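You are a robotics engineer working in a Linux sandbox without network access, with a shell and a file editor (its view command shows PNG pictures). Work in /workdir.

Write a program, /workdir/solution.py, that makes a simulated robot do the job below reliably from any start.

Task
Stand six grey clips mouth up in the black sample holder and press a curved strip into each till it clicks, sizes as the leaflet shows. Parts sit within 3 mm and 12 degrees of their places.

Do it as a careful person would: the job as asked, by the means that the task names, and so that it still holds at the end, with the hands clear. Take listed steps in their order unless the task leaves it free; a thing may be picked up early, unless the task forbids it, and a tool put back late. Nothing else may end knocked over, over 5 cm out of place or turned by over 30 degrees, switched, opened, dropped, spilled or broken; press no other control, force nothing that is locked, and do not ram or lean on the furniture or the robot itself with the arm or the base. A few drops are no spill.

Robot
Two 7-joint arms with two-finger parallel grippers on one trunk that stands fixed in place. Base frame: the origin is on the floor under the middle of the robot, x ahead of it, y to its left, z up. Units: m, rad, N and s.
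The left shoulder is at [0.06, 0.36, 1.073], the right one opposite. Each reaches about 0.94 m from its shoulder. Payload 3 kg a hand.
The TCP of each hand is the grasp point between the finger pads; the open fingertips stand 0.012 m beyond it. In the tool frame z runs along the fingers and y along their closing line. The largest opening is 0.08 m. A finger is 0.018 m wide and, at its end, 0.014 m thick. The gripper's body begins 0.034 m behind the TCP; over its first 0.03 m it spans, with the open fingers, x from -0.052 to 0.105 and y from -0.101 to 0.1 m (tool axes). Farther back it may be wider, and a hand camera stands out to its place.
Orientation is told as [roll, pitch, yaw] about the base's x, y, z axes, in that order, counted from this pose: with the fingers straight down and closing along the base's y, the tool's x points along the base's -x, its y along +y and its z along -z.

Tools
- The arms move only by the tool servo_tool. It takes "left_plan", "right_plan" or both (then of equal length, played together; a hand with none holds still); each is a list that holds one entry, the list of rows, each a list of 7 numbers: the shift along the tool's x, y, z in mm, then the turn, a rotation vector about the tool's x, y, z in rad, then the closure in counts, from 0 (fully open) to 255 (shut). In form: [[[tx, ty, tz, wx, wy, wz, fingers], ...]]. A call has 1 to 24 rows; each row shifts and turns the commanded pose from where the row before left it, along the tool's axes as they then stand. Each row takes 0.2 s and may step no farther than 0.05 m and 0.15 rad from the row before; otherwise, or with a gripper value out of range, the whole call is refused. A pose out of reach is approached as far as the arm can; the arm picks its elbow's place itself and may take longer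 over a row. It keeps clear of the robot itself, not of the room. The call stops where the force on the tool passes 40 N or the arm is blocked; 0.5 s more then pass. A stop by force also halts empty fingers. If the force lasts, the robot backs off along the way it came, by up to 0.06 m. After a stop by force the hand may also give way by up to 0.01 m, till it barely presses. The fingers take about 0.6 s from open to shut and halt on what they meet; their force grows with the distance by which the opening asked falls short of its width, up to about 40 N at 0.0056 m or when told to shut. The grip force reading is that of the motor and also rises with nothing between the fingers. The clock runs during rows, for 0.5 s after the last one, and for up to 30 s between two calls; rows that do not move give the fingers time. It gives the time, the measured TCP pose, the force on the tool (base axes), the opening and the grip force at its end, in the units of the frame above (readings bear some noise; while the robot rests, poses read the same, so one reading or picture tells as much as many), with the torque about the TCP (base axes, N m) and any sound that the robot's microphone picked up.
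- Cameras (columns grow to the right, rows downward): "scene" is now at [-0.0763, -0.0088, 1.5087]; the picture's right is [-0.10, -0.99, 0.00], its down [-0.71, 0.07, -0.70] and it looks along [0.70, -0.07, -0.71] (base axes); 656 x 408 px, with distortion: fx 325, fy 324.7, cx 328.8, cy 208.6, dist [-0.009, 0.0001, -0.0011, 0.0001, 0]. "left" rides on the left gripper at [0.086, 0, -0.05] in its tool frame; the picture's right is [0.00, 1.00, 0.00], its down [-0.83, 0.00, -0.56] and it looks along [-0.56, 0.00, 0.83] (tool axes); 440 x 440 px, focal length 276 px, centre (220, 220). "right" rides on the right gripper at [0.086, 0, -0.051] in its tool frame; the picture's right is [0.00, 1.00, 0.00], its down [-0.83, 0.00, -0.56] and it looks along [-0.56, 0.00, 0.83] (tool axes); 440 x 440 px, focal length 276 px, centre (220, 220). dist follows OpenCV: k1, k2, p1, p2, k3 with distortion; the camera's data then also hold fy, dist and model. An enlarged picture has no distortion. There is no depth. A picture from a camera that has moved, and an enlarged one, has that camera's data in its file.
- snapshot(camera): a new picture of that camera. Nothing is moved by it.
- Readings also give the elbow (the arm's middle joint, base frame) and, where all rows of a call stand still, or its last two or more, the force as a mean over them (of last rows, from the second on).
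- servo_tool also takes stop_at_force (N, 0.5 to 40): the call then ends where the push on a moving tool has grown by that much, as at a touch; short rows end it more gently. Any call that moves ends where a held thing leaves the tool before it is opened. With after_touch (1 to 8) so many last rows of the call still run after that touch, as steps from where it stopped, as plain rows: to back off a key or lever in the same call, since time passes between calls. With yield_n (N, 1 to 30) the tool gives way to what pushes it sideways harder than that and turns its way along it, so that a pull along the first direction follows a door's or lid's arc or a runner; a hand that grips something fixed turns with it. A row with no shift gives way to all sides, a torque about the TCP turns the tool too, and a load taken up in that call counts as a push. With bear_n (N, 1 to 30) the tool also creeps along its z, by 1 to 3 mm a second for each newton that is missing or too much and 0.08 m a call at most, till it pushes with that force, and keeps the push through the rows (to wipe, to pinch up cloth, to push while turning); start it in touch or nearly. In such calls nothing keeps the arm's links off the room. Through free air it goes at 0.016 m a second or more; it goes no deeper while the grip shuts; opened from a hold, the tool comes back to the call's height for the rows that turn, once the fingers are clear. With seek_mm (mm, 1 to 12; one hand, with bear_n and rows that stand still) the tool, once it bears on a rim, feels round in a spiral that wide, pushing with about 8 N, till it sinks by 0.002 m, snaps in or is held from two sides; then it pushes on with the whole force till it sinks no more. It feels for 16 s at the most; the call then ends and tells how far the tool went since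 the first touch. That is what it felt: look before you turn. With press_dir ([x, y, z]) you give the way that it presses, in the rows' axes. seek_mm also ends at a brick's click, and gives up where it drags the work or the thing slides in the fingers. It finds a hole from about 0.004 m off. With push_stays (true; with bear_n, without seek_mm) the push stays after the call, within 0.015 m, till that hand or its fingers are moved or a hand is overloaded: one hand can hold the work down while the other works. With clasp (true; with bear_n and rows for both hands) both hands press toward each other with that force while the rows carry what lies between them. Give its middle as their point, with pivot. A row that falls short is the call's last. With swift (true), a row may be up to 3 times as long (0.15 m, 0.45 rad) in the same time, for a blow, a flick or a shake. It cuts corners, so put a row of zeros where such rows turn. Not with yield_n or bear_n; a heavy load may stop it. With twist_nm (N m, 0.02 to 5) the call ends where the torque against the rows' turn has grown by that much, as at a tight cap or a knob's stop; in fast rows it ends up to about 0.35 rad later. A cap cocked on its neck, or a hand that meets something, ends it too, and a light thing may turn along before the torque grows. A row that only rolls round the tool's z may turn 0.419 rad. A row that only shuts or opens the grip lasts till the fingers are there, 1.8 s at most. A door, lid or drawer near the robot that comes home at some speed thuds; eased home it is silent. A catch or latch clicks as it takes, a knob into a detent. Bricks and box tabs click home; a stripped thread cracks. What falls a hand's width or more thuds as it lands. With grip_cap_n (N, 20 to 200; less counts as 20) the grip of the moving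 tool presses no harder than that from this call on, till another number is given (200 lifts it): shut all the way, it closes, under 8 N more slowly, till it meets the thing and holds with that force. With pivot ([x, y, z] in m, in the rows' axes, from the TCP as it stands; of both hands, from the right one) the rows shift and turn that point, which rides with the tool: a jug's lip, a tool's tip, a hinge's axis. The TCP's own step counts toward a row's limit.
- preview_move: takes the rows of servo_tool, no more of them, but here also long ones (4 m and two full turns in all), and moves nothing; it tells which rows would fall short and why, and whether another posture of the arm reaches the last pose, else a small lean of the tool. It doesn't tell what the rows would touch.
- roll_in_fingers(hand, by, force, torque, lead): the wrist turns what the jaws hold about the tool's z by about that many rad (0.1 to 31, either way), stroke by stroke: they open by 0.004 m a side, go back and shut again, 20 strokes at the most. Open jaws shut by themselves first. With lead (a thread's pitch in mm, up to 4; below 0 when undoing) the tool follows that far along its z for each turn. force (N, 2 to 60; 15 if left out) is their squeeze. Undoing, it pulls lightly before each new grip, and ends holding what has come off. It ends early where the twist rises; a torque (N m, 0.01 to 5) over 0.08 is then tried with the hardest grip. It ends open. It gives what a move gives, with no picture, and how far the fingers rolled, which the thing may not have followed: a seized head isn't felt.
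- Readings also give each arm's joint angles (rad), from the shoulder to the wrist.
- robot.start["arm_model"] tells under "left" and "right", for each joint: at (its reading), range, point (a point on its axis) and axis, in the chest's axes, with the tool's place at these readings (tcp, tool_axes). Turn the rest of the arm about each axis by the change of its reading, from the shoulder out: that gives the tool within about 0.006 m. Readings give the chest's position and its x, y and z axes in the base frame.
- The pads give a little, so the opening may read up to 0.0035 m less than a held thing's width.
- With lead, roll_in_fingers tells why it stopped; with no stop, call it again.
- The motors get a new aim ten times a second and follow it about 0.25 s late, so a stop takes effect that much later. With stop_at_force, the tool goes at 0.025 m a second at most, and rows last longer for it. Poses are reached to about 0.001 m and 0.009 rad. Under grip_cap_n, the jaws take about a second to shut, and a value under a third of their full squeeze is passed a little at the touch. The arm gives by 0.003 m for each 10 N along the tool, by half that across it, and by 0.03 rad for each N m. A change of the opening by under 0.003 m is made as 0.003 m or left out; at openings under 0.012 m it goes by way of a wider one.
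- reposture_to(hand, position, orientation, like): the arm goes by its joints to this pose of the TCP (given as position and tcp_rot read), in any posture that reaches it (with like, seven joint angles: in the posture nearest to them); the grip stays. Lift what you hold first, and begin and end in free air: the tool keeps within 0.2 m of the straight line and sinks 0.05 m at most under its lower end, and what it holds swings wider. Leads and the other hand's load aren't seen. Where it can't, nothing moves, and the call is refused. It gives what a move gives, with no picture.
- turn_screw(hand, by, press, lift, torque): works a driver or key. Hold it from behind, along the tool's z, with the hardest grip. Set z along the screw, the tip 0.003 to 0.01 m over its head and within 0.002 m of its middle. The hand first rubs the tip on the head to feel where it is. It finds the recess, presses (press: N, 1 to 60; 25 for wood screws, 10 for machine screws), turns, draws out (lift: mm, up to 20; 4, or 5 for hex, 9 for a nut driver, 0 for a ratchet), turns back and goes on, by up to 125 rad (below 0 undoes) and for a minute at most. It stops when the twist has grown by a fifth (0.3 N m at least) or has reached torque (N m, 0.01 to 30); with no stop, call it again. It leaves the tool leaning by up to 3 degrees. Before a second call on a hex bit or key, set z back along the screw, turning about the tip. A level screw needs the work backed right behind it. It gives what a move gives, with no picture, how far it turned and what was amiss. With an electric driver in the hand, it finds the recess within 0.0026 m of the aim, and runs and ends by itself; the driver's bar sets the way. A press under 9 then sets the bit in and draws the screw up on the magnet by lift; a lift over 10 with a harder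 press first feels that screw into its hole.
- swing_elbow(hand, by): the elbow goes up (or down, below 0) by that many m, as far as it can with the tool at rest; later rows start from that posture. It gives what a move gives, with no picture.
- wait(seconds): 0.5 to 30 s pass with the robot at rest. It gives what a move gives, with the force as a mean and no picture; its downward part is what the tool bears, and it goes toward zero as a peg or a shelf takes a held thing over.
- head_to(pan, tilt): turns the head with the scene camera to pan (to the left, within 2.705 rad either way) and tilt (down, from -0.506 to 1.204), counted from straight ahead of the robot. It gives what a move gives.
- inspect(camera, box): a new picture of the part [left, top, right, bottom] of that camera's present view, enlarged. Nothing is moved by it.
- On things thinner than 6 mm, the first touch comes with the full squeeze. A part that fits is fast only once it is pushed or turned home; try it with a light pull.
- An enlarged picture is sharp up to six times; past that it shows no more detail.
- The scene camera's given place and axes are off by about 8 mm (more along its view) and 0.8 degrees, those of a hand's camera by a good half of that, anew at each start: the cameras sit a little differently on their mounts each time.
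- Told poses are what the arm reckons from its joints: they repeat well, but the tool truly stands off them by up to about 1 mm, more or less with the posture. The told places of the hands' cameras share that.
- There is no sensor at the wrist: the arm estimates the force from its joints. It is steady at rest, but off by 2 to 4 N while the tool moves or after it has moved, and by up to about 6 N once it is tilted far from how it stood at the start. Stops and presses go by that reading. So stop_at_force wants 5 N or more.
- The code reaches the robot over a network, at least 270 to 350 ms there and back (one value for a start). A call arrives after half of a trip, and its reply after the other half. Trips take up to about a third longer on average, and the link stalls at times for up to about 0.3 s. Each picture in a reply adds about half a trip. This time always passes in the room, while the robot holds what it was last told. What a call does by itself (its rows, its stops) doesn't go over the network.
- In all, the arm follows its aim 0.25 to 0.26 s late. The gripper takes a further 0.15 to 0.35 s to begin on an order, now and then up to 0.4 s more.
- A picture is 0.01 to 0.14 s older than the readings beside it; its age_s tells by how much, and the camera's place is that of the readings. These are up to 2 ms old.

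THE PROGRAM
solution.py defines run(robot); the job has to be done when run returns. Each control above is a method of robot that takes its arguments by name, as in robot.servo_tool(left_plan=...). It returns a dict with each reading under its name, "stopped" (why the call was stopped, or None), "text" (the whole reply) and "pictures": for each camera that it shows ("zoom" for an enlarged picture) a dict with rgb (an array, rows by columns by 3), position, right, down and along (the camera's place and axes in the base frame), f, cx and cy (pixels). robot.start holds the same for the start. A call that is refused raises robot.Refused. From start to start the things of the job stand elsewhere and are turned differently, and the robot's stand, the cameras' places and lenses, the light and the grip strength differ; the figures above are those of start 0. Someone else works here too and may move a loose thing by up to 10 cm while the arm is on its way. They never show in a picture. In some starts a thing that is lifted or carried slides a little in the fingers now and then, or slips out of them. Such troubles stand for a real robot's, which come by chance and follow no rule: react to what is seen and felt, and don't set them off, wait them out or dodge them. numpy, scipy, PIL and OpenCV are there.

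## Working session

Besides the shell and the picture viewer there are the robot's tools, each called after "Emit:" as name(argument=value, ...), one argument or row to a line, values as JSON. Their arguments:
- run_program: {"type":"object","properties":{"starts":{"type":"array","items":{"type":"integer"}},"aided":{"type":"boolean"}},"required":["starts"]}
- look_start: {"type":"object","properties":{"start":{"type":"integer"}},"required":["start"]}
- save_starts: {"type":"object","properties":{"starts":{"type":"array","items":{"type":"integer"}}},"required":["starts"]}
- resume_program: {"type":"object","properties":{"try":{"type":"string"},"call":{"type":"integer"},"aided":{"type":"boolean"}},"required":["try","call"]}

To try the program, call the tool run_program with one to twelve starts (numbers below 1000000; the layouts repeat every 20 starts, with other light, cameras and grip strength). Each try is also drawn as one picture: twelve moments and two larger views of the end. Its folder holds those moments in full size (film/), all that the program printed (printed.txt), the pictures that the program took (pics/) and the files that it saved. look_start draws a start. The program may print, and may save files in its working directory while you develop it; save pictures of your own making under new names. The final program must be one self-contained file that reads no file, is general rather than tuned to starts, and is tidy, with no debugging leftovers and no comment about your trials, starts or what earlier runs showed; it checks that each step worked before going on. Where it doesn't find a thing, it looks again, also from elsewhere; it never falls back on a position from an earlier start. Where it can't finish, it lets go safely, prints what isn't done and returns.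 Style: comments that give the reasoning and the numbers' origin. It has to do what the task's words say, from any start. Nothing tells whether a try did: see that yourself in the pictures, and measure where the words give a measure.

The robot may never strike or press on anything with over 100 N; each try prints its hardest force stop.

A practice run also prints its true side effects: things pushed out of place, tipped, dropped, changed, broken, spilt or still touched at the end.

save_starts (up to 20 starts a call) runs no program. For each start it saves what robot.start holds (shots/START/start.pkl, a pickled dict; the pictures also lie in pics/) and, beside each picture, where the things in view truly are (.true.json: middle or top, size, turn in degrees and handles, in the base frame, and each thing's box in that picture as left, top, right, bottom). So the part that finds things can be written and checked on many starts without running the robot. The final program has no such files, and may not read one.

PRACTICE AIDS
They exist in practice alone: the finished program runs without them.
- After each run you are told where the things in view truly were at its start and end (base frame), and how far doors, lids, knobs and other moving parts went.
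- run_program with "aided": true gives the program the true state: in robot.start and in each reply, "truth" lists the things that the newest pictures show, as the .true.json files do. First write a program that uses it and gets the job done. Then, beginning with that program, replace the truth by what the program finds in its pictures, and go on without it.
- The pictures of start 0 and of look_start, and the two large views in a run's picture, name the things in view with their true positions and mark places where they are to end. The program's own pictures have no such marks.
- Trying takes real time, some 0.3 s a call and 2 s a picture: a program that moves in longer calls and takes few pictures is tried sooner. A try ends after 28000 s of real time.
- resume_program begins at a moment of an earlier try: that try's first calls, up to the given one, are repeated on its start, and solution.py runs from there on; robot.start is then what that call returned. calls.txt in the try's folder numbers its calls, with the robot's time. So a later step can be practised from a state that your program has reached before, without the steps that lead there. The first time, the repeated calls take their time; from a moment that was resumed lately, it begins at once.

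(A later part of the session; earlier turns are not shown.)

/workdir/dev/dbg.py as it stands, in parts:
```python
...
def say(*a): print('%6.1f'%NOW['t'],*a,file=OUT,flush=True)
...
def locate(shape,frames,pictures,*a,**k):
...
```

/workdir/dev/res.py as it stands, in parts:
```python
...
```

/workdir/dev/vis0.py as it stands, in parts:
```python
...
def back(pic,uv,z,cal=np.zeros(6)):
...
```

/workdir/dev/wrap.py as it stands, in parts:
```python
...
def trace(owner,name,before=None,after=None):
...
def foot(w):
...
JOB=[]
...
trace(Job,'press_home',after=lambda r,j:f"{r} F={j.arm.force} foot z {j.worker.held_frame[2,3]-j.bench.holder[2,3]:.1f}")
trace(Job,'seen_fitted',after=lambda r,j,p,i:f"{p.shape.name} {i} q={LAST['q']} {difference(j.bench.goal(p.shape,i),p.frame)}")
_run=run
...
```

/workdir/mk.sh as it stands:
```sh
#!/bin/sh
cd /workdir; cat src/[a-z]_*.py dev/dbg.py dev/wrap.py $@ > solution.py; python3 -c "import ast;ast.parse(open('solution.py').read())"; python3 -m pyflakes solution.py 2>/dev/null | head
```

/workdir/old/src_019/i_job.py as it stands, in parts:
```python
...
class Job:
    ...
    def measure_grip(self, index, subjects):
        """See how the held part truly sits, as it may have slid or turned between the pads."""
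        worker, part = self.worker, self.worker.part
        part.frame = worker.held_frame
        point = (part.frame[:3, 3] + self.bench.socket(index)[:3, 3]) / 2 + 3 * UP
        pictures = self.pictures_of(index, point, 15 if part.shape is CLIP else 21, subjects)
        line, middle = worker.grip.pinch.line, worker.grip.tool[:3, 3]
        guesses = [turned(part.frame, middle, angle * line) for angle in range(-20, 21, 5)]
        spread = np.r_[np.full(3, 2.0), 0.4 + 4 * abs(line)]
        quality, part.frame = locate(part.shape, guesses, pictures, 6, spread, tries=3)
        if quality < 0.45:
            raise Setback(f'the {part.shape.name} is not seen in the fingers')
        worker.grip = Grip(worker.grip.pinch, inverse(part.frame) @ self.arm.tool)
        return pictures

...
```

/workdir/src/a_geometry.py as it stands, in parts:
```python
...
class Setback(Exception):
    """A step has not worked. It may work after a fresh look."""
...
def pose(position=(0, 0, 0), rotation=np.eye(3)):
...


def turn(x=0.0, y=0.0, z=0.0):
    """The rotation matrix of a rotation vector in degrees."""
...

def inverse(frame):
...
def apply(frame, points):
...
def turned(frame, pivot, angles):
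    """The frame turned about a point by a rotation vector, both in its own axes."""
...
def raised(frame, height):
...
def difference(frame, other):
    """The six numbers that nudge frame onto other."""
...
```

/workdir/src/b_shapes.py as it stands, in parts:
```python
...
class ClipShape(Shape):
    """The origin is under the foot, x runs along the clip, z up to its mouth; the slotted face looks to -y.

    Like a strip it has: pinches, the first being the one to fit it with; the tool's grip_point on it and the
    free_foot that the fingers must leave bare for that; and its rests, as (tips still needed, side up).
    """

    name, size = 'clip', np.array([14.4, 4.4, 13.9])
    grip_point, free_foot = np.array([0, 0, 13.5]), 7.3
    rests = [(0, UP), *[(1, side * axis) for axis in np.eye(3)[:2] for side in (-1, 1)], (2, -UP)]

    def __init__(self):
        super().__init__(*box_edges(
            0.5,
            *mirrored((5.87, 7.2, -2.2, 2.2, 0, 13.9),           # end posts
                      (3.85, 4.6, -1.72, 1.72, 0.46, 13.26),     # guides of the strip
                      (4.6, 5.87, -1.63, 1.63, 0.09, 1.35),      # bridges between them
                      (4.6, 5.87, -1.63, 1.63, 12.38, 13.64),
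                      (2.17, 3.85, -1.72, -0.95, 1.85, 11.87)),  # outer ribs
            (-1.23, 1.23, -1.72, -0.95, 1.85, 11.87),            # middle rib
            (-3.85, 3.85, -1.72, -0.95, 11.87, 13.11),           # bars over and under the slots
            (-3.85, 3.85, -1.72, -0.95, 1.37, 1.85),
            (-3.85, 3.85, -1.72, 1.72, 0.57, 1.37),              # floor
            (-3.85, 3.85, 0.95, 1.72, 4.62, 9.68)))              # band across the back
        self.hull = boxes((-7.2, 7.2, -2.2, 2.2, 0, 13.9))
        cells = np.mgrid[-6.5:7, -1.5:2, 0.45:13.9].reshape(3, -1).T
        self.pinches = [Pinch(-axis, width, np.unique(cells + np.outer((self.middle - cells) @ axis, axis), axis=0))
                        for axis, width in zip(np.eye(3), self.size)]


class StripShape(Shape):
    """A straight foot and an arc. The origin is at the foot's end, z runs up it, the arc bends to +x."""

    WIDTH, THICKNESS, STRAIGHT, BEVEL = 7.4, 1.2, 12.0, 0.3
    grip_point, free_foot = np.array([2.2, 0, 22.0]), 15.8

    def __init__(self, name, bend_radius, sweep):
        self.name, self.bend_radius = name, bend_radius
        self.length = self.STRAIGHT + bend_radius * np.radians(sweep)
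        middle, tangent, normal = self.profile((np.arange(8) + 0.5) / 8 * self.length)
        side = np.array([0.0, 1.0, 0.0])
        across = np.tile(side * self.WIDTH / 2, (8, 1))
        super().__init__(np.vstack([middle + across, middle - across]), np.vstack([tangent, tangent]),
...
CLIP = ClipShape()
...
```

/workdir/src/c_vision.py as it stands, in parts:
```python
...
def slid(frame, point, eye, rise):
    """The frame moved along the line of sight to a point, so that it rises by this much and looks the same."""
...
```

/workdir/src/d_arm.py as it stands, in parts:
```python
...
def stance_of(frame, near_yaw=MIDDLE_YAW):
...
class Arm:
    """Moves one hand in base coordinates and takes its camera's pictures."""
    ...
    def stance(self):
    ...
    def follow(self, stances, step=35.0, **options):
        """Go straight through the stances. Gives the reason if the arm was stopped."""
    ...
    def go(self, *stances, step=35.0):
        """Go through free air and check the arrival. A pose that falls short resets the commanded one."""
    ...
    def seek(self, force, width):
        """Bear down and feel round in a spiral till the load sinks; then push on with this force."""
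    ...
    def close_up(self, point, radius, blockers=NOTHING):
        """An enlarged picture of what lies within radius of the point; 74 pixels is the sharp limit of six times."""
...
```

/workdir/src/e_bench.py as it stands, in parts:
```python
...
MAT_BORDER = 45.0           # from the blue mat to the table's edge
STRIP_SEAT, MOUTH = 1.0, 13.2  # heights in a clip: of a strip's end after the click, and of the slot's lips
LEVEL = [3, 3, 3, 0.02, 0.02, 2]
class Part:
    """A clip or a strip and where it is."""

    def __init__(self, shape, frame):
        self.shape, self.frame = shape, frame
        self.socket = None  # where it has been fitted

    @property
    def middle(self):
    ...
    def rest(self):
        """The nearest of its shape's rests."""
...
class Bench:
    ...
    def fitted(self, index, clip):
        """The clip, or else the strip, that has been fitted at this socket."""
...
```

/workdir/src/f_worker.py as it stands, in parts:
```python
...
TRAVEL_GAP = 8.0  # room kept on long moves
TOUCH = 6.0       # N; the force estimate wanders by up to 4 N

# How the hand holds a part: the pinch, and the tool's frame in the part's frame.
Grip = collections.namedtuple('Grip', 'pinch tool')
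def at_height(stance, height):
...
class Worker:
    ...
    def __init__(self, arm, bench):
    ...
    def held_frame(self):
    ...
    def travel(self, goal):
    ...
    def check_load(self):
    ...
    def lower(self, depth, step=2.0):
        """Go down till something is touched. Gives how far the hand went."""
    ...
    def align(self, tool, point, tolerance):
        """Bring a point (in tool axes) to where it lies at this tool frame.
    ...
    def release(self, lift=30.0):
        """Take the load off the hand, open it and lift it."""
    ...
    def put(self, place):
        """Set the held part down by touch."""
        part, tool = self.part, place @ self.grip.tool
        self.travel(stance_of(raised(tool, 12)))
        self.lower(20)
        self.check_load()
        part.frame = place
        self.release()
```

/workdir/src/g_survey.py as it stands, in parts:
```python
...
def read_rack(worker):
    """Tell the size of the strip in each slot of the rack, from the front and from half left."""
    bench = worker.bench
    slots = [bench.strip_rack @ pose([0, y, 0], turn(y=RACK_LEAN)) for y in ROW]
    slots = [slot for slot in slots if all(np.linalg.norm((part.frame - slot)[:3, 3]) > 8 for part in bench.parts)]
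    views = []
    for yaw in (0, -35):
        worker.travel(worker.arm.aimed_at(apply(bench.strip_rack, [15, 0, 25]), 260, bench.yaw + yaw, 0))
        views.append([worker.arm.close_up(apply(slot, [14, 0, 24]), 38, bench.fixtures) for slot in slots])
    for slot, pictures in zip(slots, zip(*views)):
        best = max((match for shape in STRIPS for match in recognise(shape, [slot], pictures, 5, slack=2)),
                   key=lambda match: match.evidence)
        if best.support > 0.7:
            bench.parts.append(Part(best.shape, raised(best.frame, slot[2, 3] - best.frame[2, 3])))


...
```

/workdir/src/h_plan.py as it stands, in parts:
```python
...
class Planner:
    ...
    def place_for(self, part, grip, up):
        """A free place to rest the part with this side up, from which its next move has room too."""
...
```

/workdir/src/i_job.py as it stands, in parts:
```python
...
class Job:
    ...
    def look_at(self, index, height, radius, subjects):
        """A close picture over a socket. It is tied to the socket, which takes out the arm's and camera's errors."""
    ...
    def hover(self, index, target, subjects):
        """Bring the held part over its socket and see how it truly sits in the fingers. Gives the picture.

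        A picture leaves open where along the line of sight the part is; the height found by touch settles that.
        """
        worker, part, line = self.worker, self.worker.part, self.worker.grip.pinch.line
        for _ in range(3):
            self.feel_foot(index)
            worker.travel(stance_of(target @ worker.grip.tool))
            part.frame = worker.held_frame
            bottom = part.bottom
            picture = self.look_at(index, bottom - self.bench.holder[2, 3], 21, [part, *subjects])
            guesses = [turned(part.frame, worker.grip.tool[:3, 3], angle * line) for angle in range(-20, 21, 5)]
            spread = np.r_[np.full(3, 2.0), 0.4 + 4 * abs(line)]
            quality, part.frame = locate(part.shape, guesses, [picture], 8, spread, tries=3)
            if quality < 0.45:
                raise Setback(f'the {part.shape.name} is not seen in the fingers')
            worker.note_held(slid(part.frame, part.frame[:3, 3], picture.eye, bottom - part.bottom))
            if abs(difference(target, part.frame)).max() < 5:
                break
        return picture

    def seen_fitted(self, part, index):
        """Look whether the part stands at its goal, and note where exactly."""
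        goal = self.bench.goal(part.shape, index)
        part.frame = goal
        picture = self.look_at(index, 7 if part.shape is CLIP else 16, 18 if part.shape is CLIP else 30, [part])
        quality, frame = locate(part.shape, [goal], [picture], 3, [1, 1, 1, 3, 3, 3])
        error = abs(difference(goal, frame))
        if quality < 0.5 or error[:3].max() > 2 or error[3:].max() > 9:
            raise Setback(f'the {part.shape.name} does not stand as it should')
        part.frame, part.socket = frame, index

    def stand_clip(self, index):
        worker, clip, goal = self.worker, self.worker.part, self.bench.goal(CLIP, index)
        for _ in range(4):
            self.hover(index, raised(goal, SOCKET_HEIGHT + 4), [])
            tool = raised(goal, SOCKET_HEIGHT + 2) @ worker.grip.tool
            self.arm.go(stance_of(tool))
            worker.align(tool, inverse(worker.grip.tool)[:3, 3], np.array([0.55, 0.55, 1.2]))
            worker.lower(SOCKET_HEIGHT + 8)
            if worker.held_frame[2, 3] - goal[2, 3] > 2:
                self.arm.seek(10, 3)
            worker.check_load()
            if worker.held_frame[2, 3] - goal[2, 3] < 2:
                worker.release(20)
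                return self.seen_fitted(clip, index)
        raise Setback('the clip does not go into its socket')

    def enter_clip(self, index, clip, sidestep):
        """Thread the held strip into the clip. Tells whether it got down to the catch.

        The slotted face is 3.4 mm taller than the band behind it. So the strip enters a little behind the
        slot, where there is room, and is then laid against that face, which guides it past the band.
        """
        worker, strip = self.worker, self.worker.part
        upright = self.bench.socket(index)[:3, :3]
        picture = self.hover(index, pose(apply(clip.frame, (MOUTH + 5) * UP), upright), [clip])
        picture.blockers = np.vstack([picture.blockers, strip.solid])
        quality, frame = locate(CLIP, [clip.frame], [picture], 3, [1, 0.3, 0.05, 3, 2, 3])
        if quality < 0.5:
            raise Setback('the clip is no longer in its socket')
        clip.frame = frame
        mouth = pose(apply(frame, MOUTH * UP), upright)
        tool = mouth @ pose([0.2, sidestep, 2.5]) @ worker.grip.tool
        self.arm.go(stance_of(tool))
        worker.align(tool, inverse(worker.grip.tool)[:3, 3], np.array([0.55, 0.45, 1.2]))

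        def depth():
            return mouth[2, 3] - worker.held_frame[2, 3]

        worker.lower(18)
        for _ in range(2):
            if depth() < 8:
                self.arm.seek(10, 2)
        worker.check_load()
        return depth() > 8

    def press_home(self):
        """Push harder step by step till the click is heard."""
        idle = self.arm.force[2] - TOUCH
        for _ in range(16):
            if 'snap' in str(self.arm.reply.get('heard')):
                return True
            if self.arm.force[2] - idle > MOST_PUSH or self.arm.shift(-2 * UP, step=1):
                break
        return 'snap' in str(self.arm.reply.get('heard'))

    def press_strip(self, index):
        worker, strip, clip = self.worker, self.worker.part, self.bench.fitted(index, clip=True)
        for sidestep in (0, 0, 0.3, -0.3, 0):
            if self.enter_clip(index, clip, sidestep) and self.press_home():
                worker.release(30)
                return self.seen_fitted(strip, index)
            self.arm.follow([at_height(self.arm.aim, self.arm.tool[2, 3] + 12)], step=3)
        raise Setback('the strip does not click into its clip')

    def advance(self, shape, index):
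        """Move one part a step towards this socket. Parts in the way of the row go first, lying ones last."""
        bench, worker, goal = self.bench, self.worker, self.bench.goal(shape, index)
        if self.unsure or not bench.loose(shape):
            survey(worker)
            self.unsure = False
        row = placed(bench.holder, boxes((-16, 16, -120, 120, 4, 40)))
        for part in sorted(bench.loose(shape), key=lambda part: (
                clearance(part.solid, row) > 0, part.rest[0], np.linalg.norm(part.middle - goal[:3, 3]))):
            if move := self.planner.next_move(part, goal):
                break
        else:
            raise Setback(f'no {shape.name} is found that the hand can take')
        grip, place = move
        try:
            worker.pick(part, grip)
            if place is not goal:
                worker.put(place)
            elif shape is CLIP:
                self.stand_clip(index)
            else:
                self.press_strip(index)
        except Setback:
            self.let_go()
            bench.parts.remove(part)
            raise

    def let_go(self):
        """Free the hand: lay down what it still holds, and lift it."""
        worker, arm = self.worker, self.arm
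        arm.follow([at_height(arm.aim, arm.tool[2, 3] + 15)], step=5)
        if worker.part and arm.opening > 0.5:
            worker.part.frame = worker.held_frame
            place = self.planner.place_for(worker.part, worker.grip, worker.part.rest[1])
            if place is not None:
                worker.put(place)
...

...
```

```bash
cd /workdir && python3 - <<'E'
def sub(f,a,b,c=1):
    s=open(f).read(); assert a in s,(f,a); open(f,'w').write(s.replace(a,b,c))
f='src/e_bench.py'
sub(f,"STRIP_SEAT, MOUTH = 1.0, 13.2  # heights in a clip: of a strip's end after the click, and of the slot's lips","STRIP_SEAT = 1.0            # height of a strip's end in its clip after the click")
sub(f,'''    def __init__(self, shape, frame):
        self.shape, self.frame = shape, frame
        self.socket = None  # where it has been fitted
''','''    def __init__(self, shape, frame, slot=None):
        self.shape, self.frame = shape, frame
        self.slot = slot    # the frame in the rack that a strip comes from
        self.socket = None  # where it has been fitted
''')
sub('src/g_survey.py',"bench.parts.append(Part(best.shape, raised(best.frame, slot[2, 3] - best.frame[2, 3])))","bench.parts.append(Part(best.shape, slot, slot))")
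f='src/b_shapes.py'
sub(f,"grip_point, free_foot = np.array([0, 0, 13.5]), 7.3","grip_point, free_foot, twist = np.array([0, 0, 13.5]), 7.3, 20")
sub(f,"grip_point, free_foot = np.array([2.2, 0, 22.0]), 15.8","grip_point, free_foot, twist = np.array([2.2, 0, 22.0]), 15.8, 0")
f='src/f_worker.py'
sub(f,'''        self.travel(stance_of(raised(tool, 12)))
        self.lower(20)
        self.check_load()
        part.frame = place
''','''        self.travel(stance_of(raised(tool, 12)))
        self.lower(20)
        if place is part.slot and self.arm.tool[2, 3] > tool[2, 3] + 3:
            self.arm.seek(SEEK_PUSH, 4)
        self.check_load()
        part.frame = place
''')
sub(f,'''TOUCH = 6.0       # N; the force estimate wanders by up to 4 N
''','''TOUCH = 6.0       # N; the force estimate wanders by up to 4 N
SEEK_PUSH = 10.0  # N that take a part down its socket once the opening is found
''')
f='src/i_job.py'
sub(f,"self.arm.seek(10, 3)","self.arm.seek(SEEK_PUSH, 3)")
sub(f,'''            guesses = [turned(part.frame, worker.grip.tool[:3, 3], angle * line) for angle in range(-20, 21, 5)]
            spread = np.r_[np.full(3, 2.0), 0.4 + 4 * abs(line)]
''','''            guesses = [turned(part.frame, worker.grip.tool[:3, 3], angle * line)
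                       for angle in range(-twist, twist + 1, 5)]
            spread = np.r_[np.full(3, 2.0), 0.4 * (1 - abs(line)) + (0.01 + twist / 5) * abs(line)]
''')
sub(f,'''        worker, part, line = self.worker, self.worker.part, self.worker.grip.pinch.line
''','''        worker, part = self.worker, self.worker.part
        line, twist = worker.grip.pinch.line, part.shape.twist
''')
s=open(f).read()
a,b=s.index('    def seen_fitted'),s.index('    def stand_clip')
s=s[:a]+'''    def seen_fitted(self, part, index, picture):
        """Whether the picture shows the part at its goal. Notes where exactly it is."""
        goal = self.bench.goal(part.shape, index)
        quality, frame = locate(part.shape, [goal], [picture], 3, [1, 1, 1, 3, 3, 3])
        part.frame = slid(frame, apply(frame, part.shape.middle), picture.eye, goal[2, 3] - frame[2, 3])
        error = abs(difference(goal, frame))
        return quality > 0.55 and error[:3].max() < 2.5 and error[3:].max() < 10

    def leave_fitted(self, index):
        """Let go of the part at its goal and check that it stays there."""
        part = self.worker.part
        part.frame = self.bench.goal(part.shape, index)
        self.worker.release(25)
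        picture = self.look_at(index, min(part.shape.middle[2], 16), min(part.shape.radius + 9, 30), [part])
        if not self.seen_fitted(part, index, picture):
            raise Setback(f'the {part.shape.name} does not stand as it should')
        part.socket = index

'''+s[b:]
s=s.replace('''                worker.release(20)
                return self.seen_fitted(clip, index)
''','''                return self.leave_fitted(index)
''').replace("worker, clip, goal = self.worker, self.worker.part, self.bench.goal(CLIP, index)","worker, goal = self.worker, self.bench.goal(CLIP, index)")
a,b=s.index('    def enter_clip'),s.index('    def press_home')
s=s[:a]+'''    def enter_clip(self, mouth, roll):
        """Thread the held strip into the mouth (a frame). Tells whether it got down to the catch.

        The slot is only 0.3 mm wider than the strip, less than the arm's scatter. So the strip is rolled, one
        corner dips in and slides up to its guide, and then the other drops in. The clip's slotted face is 4 mm
        taller than the band across its back. The strip is laid against that face, which leads it past the band.
        """
        worker, arm = self.worker, self.arm

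        def tool(x, y, z, angle=0):
            return mouth @ pose([x, y * np.sign(roll), z], turn(x=angle)) @ worker.grip.tool

        def feel(*steps):
            arm.follow([stance_of(tool(*step)) + trim for step in steps], step=1.5, stop_at_force=TOUCH + 2)
            return mouth[2, 3] - worker.held_frame[2, 3]

        start = tool(0.5, 1, 3, roll)
        arm.go(stance_of(start), step=4)
        worker.align(start, inverse(worker.grip.tool)[:3, 3], np.array([0.55, 0.55, 1]))
        trim = arm.aim - stance_of(start)
        if feel((0.5, 1, -2, roll), (0.5, -1.5, -2.5, roll), (0.5, -1.5, -3.5, roll)) < 1.5:
            return False
        feel((0.3, 0, -3.5), (-1, 0, -3.5))
        if feel((-1, 0, -8)) < 6 and feel((-2, 0, -3.5), (-2, 0, -8)) < 6:
            return False
        return feel((-0.3, 0, -8), (-0.3, 0, -18)) > 9.9

'''+s[b:]
a,b=s.index('    def press_strip'),s.index('    def advance')
s=s[:a]+'''    def press_strip(self, index):
        bench, worker = self.bench, self.worker
        strip, clip, socket = worker.part, bench.fitted(index, clip=True), bench.socket(index)
        for roll, setback in ((7, 0), (7, 0.5), (-7, 0)):
            # From 9 mm over the clip, the strip's end is seen clear of the holder's back edge.
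            picture = self.hover(index, raised(socket, CLIP.size[2] + 9), [clip])
            picture.blockers = np.vstack([picture.blockers, strip.solid])
            if not self.seen_fitted(clip, index, picture):
                bench.parts.remove(clip)
                raise Setback('the clip is no longer in its socket')
            mouth = pose(apply(clip.frame, [0, setback, CLIP.size[2]]), socket[:3, :3])
            if self.enter_clip(mouth, roll) and self.press_home():
                return self.leave_fitted(index)
            worker.check_load()
            self.arm.follow([at_height(self.arm.aim, self.arm.tool[2, 3] + 16)], step=3)
        raise Setback('the strip does not click into its clip')

'''+s[b:]
s=s.replace('''            place = self.planner.place_for(worker.part, worker.grip, worker.part.rest[1])
''','''            place = worker.part.slot
            if place is None:
                place = self.planner.place_for(worker.part, worker.grip, worker.part.rest[1])
''')
open(f,'w').write(s)
f='dev/wrap.py'
sub(f,"""trace(Job,'seen_fitted',after=lambda r,j,p,i:f"{p.shape.name} {i} q=""","""trace(Job,'seen_fitted',after=lambda r,j,p,i,pic:f"{r} {p.shape.name} {i} q=""")
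open(f,'a').write('''
_fo=Arm.follow
def fo(self,*a,**k):
    import sys
    r=_fo(self,*a,**k)
    if sys._getframe(1).f_code.co_name=='feel': say('  feel',foot(JOB[-1].worker),'roll %.1f'%self.stance[5],'F',self.force,'STOPPED' if r else '')
    return r
Arm.follow=fo
trace(Job,'enter_clip',after=lambda r,j,m,roll:(r,j.arm.close_up(m[:3,3],14) and ''))
''')
E
cat > /tmp/x.py <<'E'
def _prep(self):
    self.bench.parts=[p for p in self.bench.parts if p.shape is CLIP]
    for p in self.bench.parts: p.slot=None
    self.unsure=True
Job.prepare=_prep
E
python3 dev/res.py 023_start1 369.2 /tmp/x.py >/dev/null
```

```text
(no output)
```

Emit:
resume_program(
  try="023_start1",
  call=255,
)

```text
start 1: the program ran to its end; ended at 700 s after 251 calls; force stops 0; side effects: none; picture: runs/024_start1/film.png
truly, at the start (base frame, m): upright grey clip middle [0.608, -0.306, 0.747], turned 47.0 degrees; upright grey clip middle [0.682, -0.133, 0.747], turned 25.0 degrees; upright grey clip middle [0.481, -0.199, 0.747], turned 143.0 degrees; upright grey clip middle [0.667, -0.252, 0.747], turned -56.0 degrees; upright grey clip middle [0.68, 0.046, 0.747], turned -153.0 degrees; upright grey clip middle [0.548, -0.111, 0.747], turned -151.0 degrees; short sample strip middle [0.712, -0.154, 0.762], turned -90.0 degrees; short sample strip middle [0.712, -0.046, 0.762], turned -90.0 degrees; medium sample strip middle [0.717, -0.19, 0.765], turned -90.0 degrees; medium sample strip middle [0.717, -0.082, 0.765], turned -90.0 degrees; long sample strip middle [0.725, -0.01, 0.768], turned -90.0 degrees; long sample strip middle [0.725, -0.118, 0.768], turned -90.0 degrees; ink pad middle [0.41, -0.598, 0.828], turned -180.0 degrees; white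 sample box lid flap middle [0.495, 0.16, 0.741], turned to 0.0 degrees (shut 90.0, open 0.0); white sample box right lid wing middle [0.379, 0.252, 0.741], turned to 0.0 degrees (shut 90.0, open 0.0); white sample box lid middle [0.495, 0.256, 0.741], turned to 0.0 degrees (shut 90.0, open 0.0)
truly, at the end (base frame, m): upright grey clip middle [0.611, -0.19, 0.755], turned -90.0 degrees; upright grey clip middle [0.61, -0.046, 0.755], turned -90.0 degrees; upright grey clip middle [0.611, -0.154, 0.755], turned -90.0 degrees; upright grey clip middle [0.611, -0.118, 0.755], turned -90.0 degrees; upright grey clip middle [0.61, -0.01, 0.755], turned -90.0 degrees; upright grey clip middle [0.611, -0.082, 0.755], turned -90.0 degrees; short sample strip middle [0.616, -0.046, 0.766], turned -90.0 degrees; short sample strip middle [0.616, -0.01, 0.766], turned -90.0 degrees; medium sample strip middle [0.625, -0.118, 0.768], turned -90.0 degrees; medium sample strip middle [0.625, -0.082, 0.768], turned -89.0 degrees; long sample strip middle [0.633, -0.189, 0.77], turned -88.0 degrees; long sample strip middle [0.633, -0.154, 0.77], turned -90.0 degrees; leaflet middle [0.844, -0.13, 0.873], turned -90.0 degrees; white sample box right side middle [0.369, 0.462, 0.741], turned to 0.0 degrees (shut 90.0, open 0.0); white sample box right back ear middle [0.369, 0.357, 0.741], turned to 0.0 degrees (shut 90.0, open 0.0); white sample box middle [0.495, 0.462, 0.741], turned -180.0 degrees
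truly, parts that move: white sample box lid flap turns from 90 (shut) to 0 (open) degrees: 0 at the start, 0 to 0 on the way, 0 at the end; white sample box right lid wing turns from 90 (shut) to 0 (open) degrees: 0 at the start, 0 to 0 on the way, 0 at the end; white sample box lid turns from 90 (shut) to 0 (open) degrees: 0 at the start, 0 to 0 on the way, 0 at the end; white sample box right side turns from 90 (shut) to 0 (open) degrees: 0 at the start, 0 to 0 on the way, 0 at the end; white sample box right back ear turns from 90 (shut) to 0 (open) degrees: 0 at the start, 0 to 0 on the way, 0 at the end; white sample box back wall turns from 90 (shut) to 0 (open) degrees: -0 at the start, -0 to -0 on the way, -0 at the end; white sample box left lid wing turns from 90 (shut) to 0 (open) degrees: 0 at the start, 0 to 0 on the way, 0 at the end
```

```bash
cd /workdir && d=$(ls -d runs/* | tail -1); echo $d; grep -v "STOP r\|examine\|tries\|feel_foot\|/22.0" $d/out.txt | cut -c1-190
```

```text
runs/024_start1
 369.2 == STEP short strip 0
 377.6 read_rack -> [('l', -11), ('s', -47), ('m', -83), ('l', -119), ('s', -155), ('m', -191)] (4.2s)
 377.6 next_move -> short strip at [710.1  -47.03 762.54] up=[-0.05 -0.    1.  ] yaw=0: w=7.4 pick [707.36 -47.04 774.59   0.09  -5.    -0.  ] to GOAL (0.1s)
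 390.8 align -> [-0.42 -0.3   0.1 ] (0.0s)
 392.6 lower -> 19.0/19.7 F=[-0.3  0.  -1.1] (0.0s)
 395.5 pick -> q=1.0 [709.62 -45.73 762.54] w=6.7 dev [-0.74  0.   -0.24  0.    0.01  0.  ] j [0.421, 0.873, 0.044, 1.524, -0.117, 0.67, 0.529] (0.1s)
 404.5 hover moved by [ 0.7  -0.97  0.04 -0.64  0.   -0.07] free fit [-0.54 -0.02  0.4 ] q 0.92 F [-1.5 -1.9  0.5] w 6.7
 404.5 seen_fitted -> True clip 0 q=0.9 [ 0.34 -0.17  0.   -0.59 -0.29  0.4 ] (0.0s)
 406.4 align -> [-0.04 -0.27 -0.28] (0.0s)
 408.6   feel  foot [ 0.1  -1.36 10.17] roll 7.6 F [-0.9 -0.8 -1.4] 
 410.5   feel  foot [-1.07 -0.68 10.03] roll 0.7 F [ 0.3 -1.1  0.4] 
 411.9   feel  foot [-0.96 -0.18  5.73] roll 0.7 F [-0.5 -2.2 -1. ] 
 414.4   feel  foot [ 0.23 -0.28  2.83] roll 0.7 F [ 0.  -2.1 -0.2] STOPPED
 414.4 enter_clip -> (np.True_, '') (0.0s)
 423.9 HEARD snap
 423.9 press_home -> True F=[-5.2 -6.2 23.9] foot z 0.8 (0.0s)
 428.3 seen_fitted -> True short strip 0 q=0.98 [ 0.63 -0.08  0.   -0.17 -1.77 -0.34] (0.0s)
 428.3 == STEP short strip 1
 428.3 next_move -> short strip at [ 710.27 -155.03  762.54] up=[-0.05 -0.    1.  ] yaw=0: w=7.4 pick [ 707.53 -155.04  774.6     0.09   -5.     -0.  ] to GOAL (0.0s)
 436.5 align -> [0.17 0.01 0.11] (0.0s)
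 438.3 lower -> 19.4/19.7 F=[ 0.1 -2.4  1.6] (0.0s)
 441.3 pick -> q=0.98 [ 709.71 -153.85  762.54] w=6.7 dev [ 0.03  0.   -0.41  0.    0.19  0.  ] j [0.283, 0.766, 0.031, 1.73, -0.093, 0.569, 0.384] (0.1s)
 450.3 hover moved by [ 0.4  -1.06  0.04 -0.69 -0.   -0.05] free fit [-0.2  -0.01  0.14] q 0.88 F [-0.4 -1.7  0.6] w 6.7
 450.3 seen_fitted -> True clip 1 q=0.9 [ 0.1   0.1   0.   -0.4  -0.21 -0.2 ] (0.0s)
 454.3 align -> [ 0.11 -0.12 -0.17] (0.0s)
 456.7   feel  foot [ 1.08  0.1  13.57] roll 8.0 F [-1.3 -0.9  3.5] 
 456.7 enter_clip -> (False, '') (0.0s)
 467.8 hover moved by [ 0.4  -0.22  0.   -0.04 -0.   -0.06] free fit [-0.64 -0.03  0.47] q 0.91 F [-1.  -2.  -0.2] w 6.7
 467.8 seen_fitted -> True clip 1 q=0.93 [ 0.31  0.17  0.   -0.56 -0.17 -0.01] (0.0s)
 473.1 align -> [-0.22  0.34 -0.12] (0.0s)
 475.3   feel  foot [ 1.22 -1.75 10.72] roll 7.9 F [-0.1 -0.6  0.9] 
 477.3   feel  foot [-0.7  -1.2   9.81] roll 0.7 F [-0.9 -3.5 -0.3] 
 478.8   feel  foot [-0.4  -0.9   5.91] roll 0.7 F [-2.2 -3.   0.7] 
 481.2   feel  foot [ 0.8  -0.5   2.81] roll 0.7 F [-0.8 -2.5  0.6] STOPPED
 481.2 enter_clip -> (np.True_, '') (0.0s)
 489.6 HEARD snap
 489.6 press_home -> True F=[-4.4 -4.6 21.2] foot z 0.9 (0.0s)
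 493.6 seen_fitted -> True short strip 1 q=1.0 [ 1.83 -0.07  0.   -0.04 -2.35 -0.09] (0.0s)
 493.6 == STEP medium strip 2
 493.6 next_move -> medium strip at [714.64 -83.02 766.24] up=[-0.05 -0.    1.  ] yaw=0: w=7.4 pick [707.42 -83.04 774.6    0.09  -5.    -0.  ] to GOAL (0.0s)
 500.3 align -> [ 0.29 -0.02 -0.18] (0.0s)
 502.5 lower -> 26.6/26.3 F=[-0.4 -1.8  0.4] (0.0s)
 505.4 pick -> q=0.89 [714.41 -82.05 766.24] w=6.7 dev [-0.11  0.    0.01  0.    0.05  0.  ] j [0.394, 0.829, 0.019, 1.607, -0.087, 0.628, 0.473] (0.1s)
 514.4 hover moved by [ 0.74 -0.58  0.03  0.35  0.   -0.01] free fit [-0.49 -0.02  0.36] q 0.89 F [ 0.1 -0.3 -0.7] w 6.7
 514.4 seen_fitted -> True clip 2 q=0.88 [ 0.09  0.14  0.   -0.38 -0.3  -0.16] (0.0s)
 519.4 align -> [-0.47 -0.73 -0.24] (0.0s)
 521.7   feel  foot [ 1.82  0.85 13.54] roll 6.8 F [-2.5 -1.4  4.9] 
 521.7 enter_clip -> (False, '') (0.0s)
 532.9 hover moved by [-0.1  -0.2   0.   -0.16  0.    0.19] free fit [-0.54 -0.02  0.4 ] q 0.88 F [-2.2 -1.  -1.7] w 6.7
 532.9 seen_fitted -> True clip 2 q=0.91 [ 0.43  0.2   0.   -0.03 -0.22  0.05] (0.0s)
 535.8 align -> [0.39 0.51 0.19] (0.0s)
 538.1   feel  foot [ 0.31 -1.58 10.81] roll 6.8 F [ 0.6 -1.6 -0.6] 
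 540.0   feel  foot [-0.9  -0.88 10.5 ] roll -0.3 F [ 0.8 -2.2 -0.1] 
 541.4   feel  foot [-0.9  -0.63  6.29] roll -0.2 F [ 0.6 -1.1  0.5] 
 543.9   feel  foot [-0.3  -0.08  2.9 ] roll -0.3 F [ 0.  -1.3 -0.3] STOPPED
 543.9 enter_clip -> (np.True_, '') (0.0s)
 548.5 HEARD snap
 548.5 press_home -> True F=[-4.1 -2.3 10.1] foot z 1.7 (0.0s)
 552.6 seen_fitted -> True medium strip 2 q=0.98 [-2.33 -0.4   0.   -0.01  4.11  0.99] (0.0s)
 552.6 == STEP medium strip 3
 552.6 next_move -> medium strip at [ 714.81 -191.02  766.24] up=[-0.05 -0.    1.  ] yaw=0: w=7.4 pick [ 707.53 -191.04  774.53    0.09    3.     -0.  ] to GOAL (0.0s)
 560.2 align -> [0.34 0.6  0.22] (0.0s)
 562.5 lower -> 25.7/26.0 F=[ 0.1 -1.8  0.8] (0.0s)
 565.6 pick -> q=1.0 [ 714.42 -189.88  766.24] w=6.7 dev [ 0.37  0.   -0.56  0.   -0.02  0.  ] j [0.225, 0.782, 0.035, 1.66, -0.021, 0.75, 0.262] (0.1s)
 574.3 hover moved by [ 0.65 -0.88  0.   -0.07  0.    0.12] free fit [-0.42 -0.02  0.4 ] q 0.87 F [-0.6 -2.2 -1. ] w 6.7
 574.3 seen_fitted -> True clip 3 q=0.84 [ 0.4   0.04  0.   -0.81 -0.23  0.49] (0.0s)
 578.3 align -> [ 0.2   0.37 -0.12] (0.0s)
 580.6   feel  foot [ 0.23 -1.86 10.72] roll 7.2 F [ 1.1 -0.4  0.9] 
 582.5   feel  foot [-1.3  -1.23 10.4 ] roll -0.0 F [-1.  -1.  -0.9] 
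 583.9   feel  foot [-1.19 -0.44  5.7 ] roll 0.0 F [-0.8 -1.3 -0.1] 
 586.3   feel  foot [-0.19 -0.44  2.8 ] roll 0.0 F [-1.1 -2.2 -0.3] STOPPED
 586.3 enter_clip -> (np.True_, '') (0.1s)
 591.9 HEARD snap
 591.9 press_home -> True F=[-5.4 -2.5 13.7] foot z 1.5 (0.0s)
 596.0 seen_fitted -> True medium strip 3 q=0.98 [-0.31 -0.48  0.   -0.11  2.05  0.13] (0.0s)
 596.0 == STEP long strip 4
 596.0 next_move -> long strip at [ 722.08 -119.01  770.08] up=[-0.05 -0.    1.  ] yaw=0: w=7.4 pick [ 707.38 -119.04  773.78    0.09    3.     -0.  ] to GOAL (0.1s)
 603.6 align -> [-0.36 -0.58 -0.04] (0.0s)
 606.2 lower -> 33.9/33.0 F=[-0.2 -0.6 -2. ] (0.0s)
 609.2 pick -> q=0.99 [ 722.05 -117.84  770.08] w=7.2 dev [-0.29  0.    0.56  0.    0.1   0.  ] j [0.318, 0.848, 0.044, 1.541, -0.017, 0.803, 0.36] (0.1s)
 618.3 hover moved by [ 0.5  -1.06  0.02  0.21  0.   -0.15] free fit [-0.25 -0.01  0.23] q 1.0 F [-1.  -1.6 -1.4] w 7.2
 618.3 seen_fitted -> True clip 4 q=0.89 [-0.2   0.34  0.    0.1  -0.25  0.07] (0.0s)
 621.1 align -> [-0.45  0.28  0.13] (0.0s)
 623.6   feel  foot [ 1.31 -0.87 13.17] roll 6.8 F [-0.6 -2.7  1.2] STOPPED
 623.6 enter_clip -> (False, '') (0.0s)
 634.6 hover moved by [ 0.38  0.11 -0.   -0.03  0.    0.22] free fit [-0.55 -0.02  0.51] q 1.0 F [-0.7 -1.4 -0.4] w 7.2
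 634.6 seen_fitted -> True clip 4 q=0.87 [ 0.39  0.14  0.   -0.52 -0.16 -0.05] (0.0s)
 637.6 align -> [-0.3   0.07 -0.12] (0.0s)
 639.9   feel  foot [ 1.27 -1.37 10.52] roll 7.0 F [-1.2 -0.8  1. ] 
 641.8   feel  foot [-0.31 -1.06  9.73] roll -0.1 F [-0.4 -1.1  0.5] 
 643.3   feel  foot [ 0.09 -0.67  5.63] roll -0.1 F [-0.9 -1.9 -1.4] 
 645.6   feel  foot [ 0.59 -0.57  2.83] roll -0.1 F [-1.  -1.7  0. ] STOPPED
 645.6 enter_clip -> (np.True_, '') (0.0s)
 648.7 HEARD snap
 648.7 press_home -> True F=[-4.5 -2.3  7. ] foot z 1.6 (0.0s)
 652.7 seen_fitted -> True long strip 4 q=0.99 [ 0.06 -0.5   0.   -0.29  2.37 -0.56] (0.0s)
 652.7 == STEP long strip 5
 652.7 next_move -> long strip at [721.92 -11.01 770.08] up=[-0.05 -0.    1.  ] yaw=0: w=7.4 pick [706.31 -11.04 774.51   0.09  -5.    -0.  ] to GOAL (0.1s)
 660.5 align -> [-0.69  0.15 -0.35] (0.0s)
 663.2 lower -> 33.1/32.6 F=[-0.8 -2.   0.4] (0.0s)
 666.2 pick -> q=0.94 [721.42  -9.91 770.08] w=6.7 dev [-0.37  0.    0.24  0.    0.19  0.  ] j [0.494, 0.922, 0.01, 1.431, -0.08, 0.719, 0.552] (0.1s)
 676.0 hover moved by [ 0.97 -1.07  0.01 -0.12 -0.   -0.01] free fit [-0.17 -0.01  0.12] q 0.84 F [ 0.2 -1.9 -0.9] w 6.7
 676.0 seen_fitted -> True clip 5 q=0.91 [ 0.39 -0.08  0.   -0.21 -0.14 -0.13] (0.0s)
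 678.0 align -> [-0.06 -0.12 -0.69] (0.0s)
 680.3   feel  foot [ 0.67 -2.08 11.39] roll 7.1 F [0.1 1.8 1.9] 
 682.2   feel  foot [-0.13 -1.34 10.51] roll -0.0 F [-0.1  0.9  1.3] 
 683.6   feel  foot [-0.01 -0.84  9.81] roll -0.0 F [0.1 0.6 7.8] 
 686.0   feel  foot [-1.92 -0.77  5.81] roll 0.1 F [1.1 1.6 0. ] 
 688.3   feel  foot [-0.53 -0.87  3.11] roll 0.3 F [ 0.  -0.8  1.5] STOPPED
 688.3 enter_clip -> (np.True_, '') (0.0s)
 692.5 HEARD snap
 692.5 press_home -> True F=[-4.1 -1.  11.5] foot z 1.7 (0.0s)
 696.8 seen_fitted -> True long strip 5 q=0.98 [-1.26 -0.26  0.    0.27  2.95  2.15] (0.0s)
 699.9 END
```

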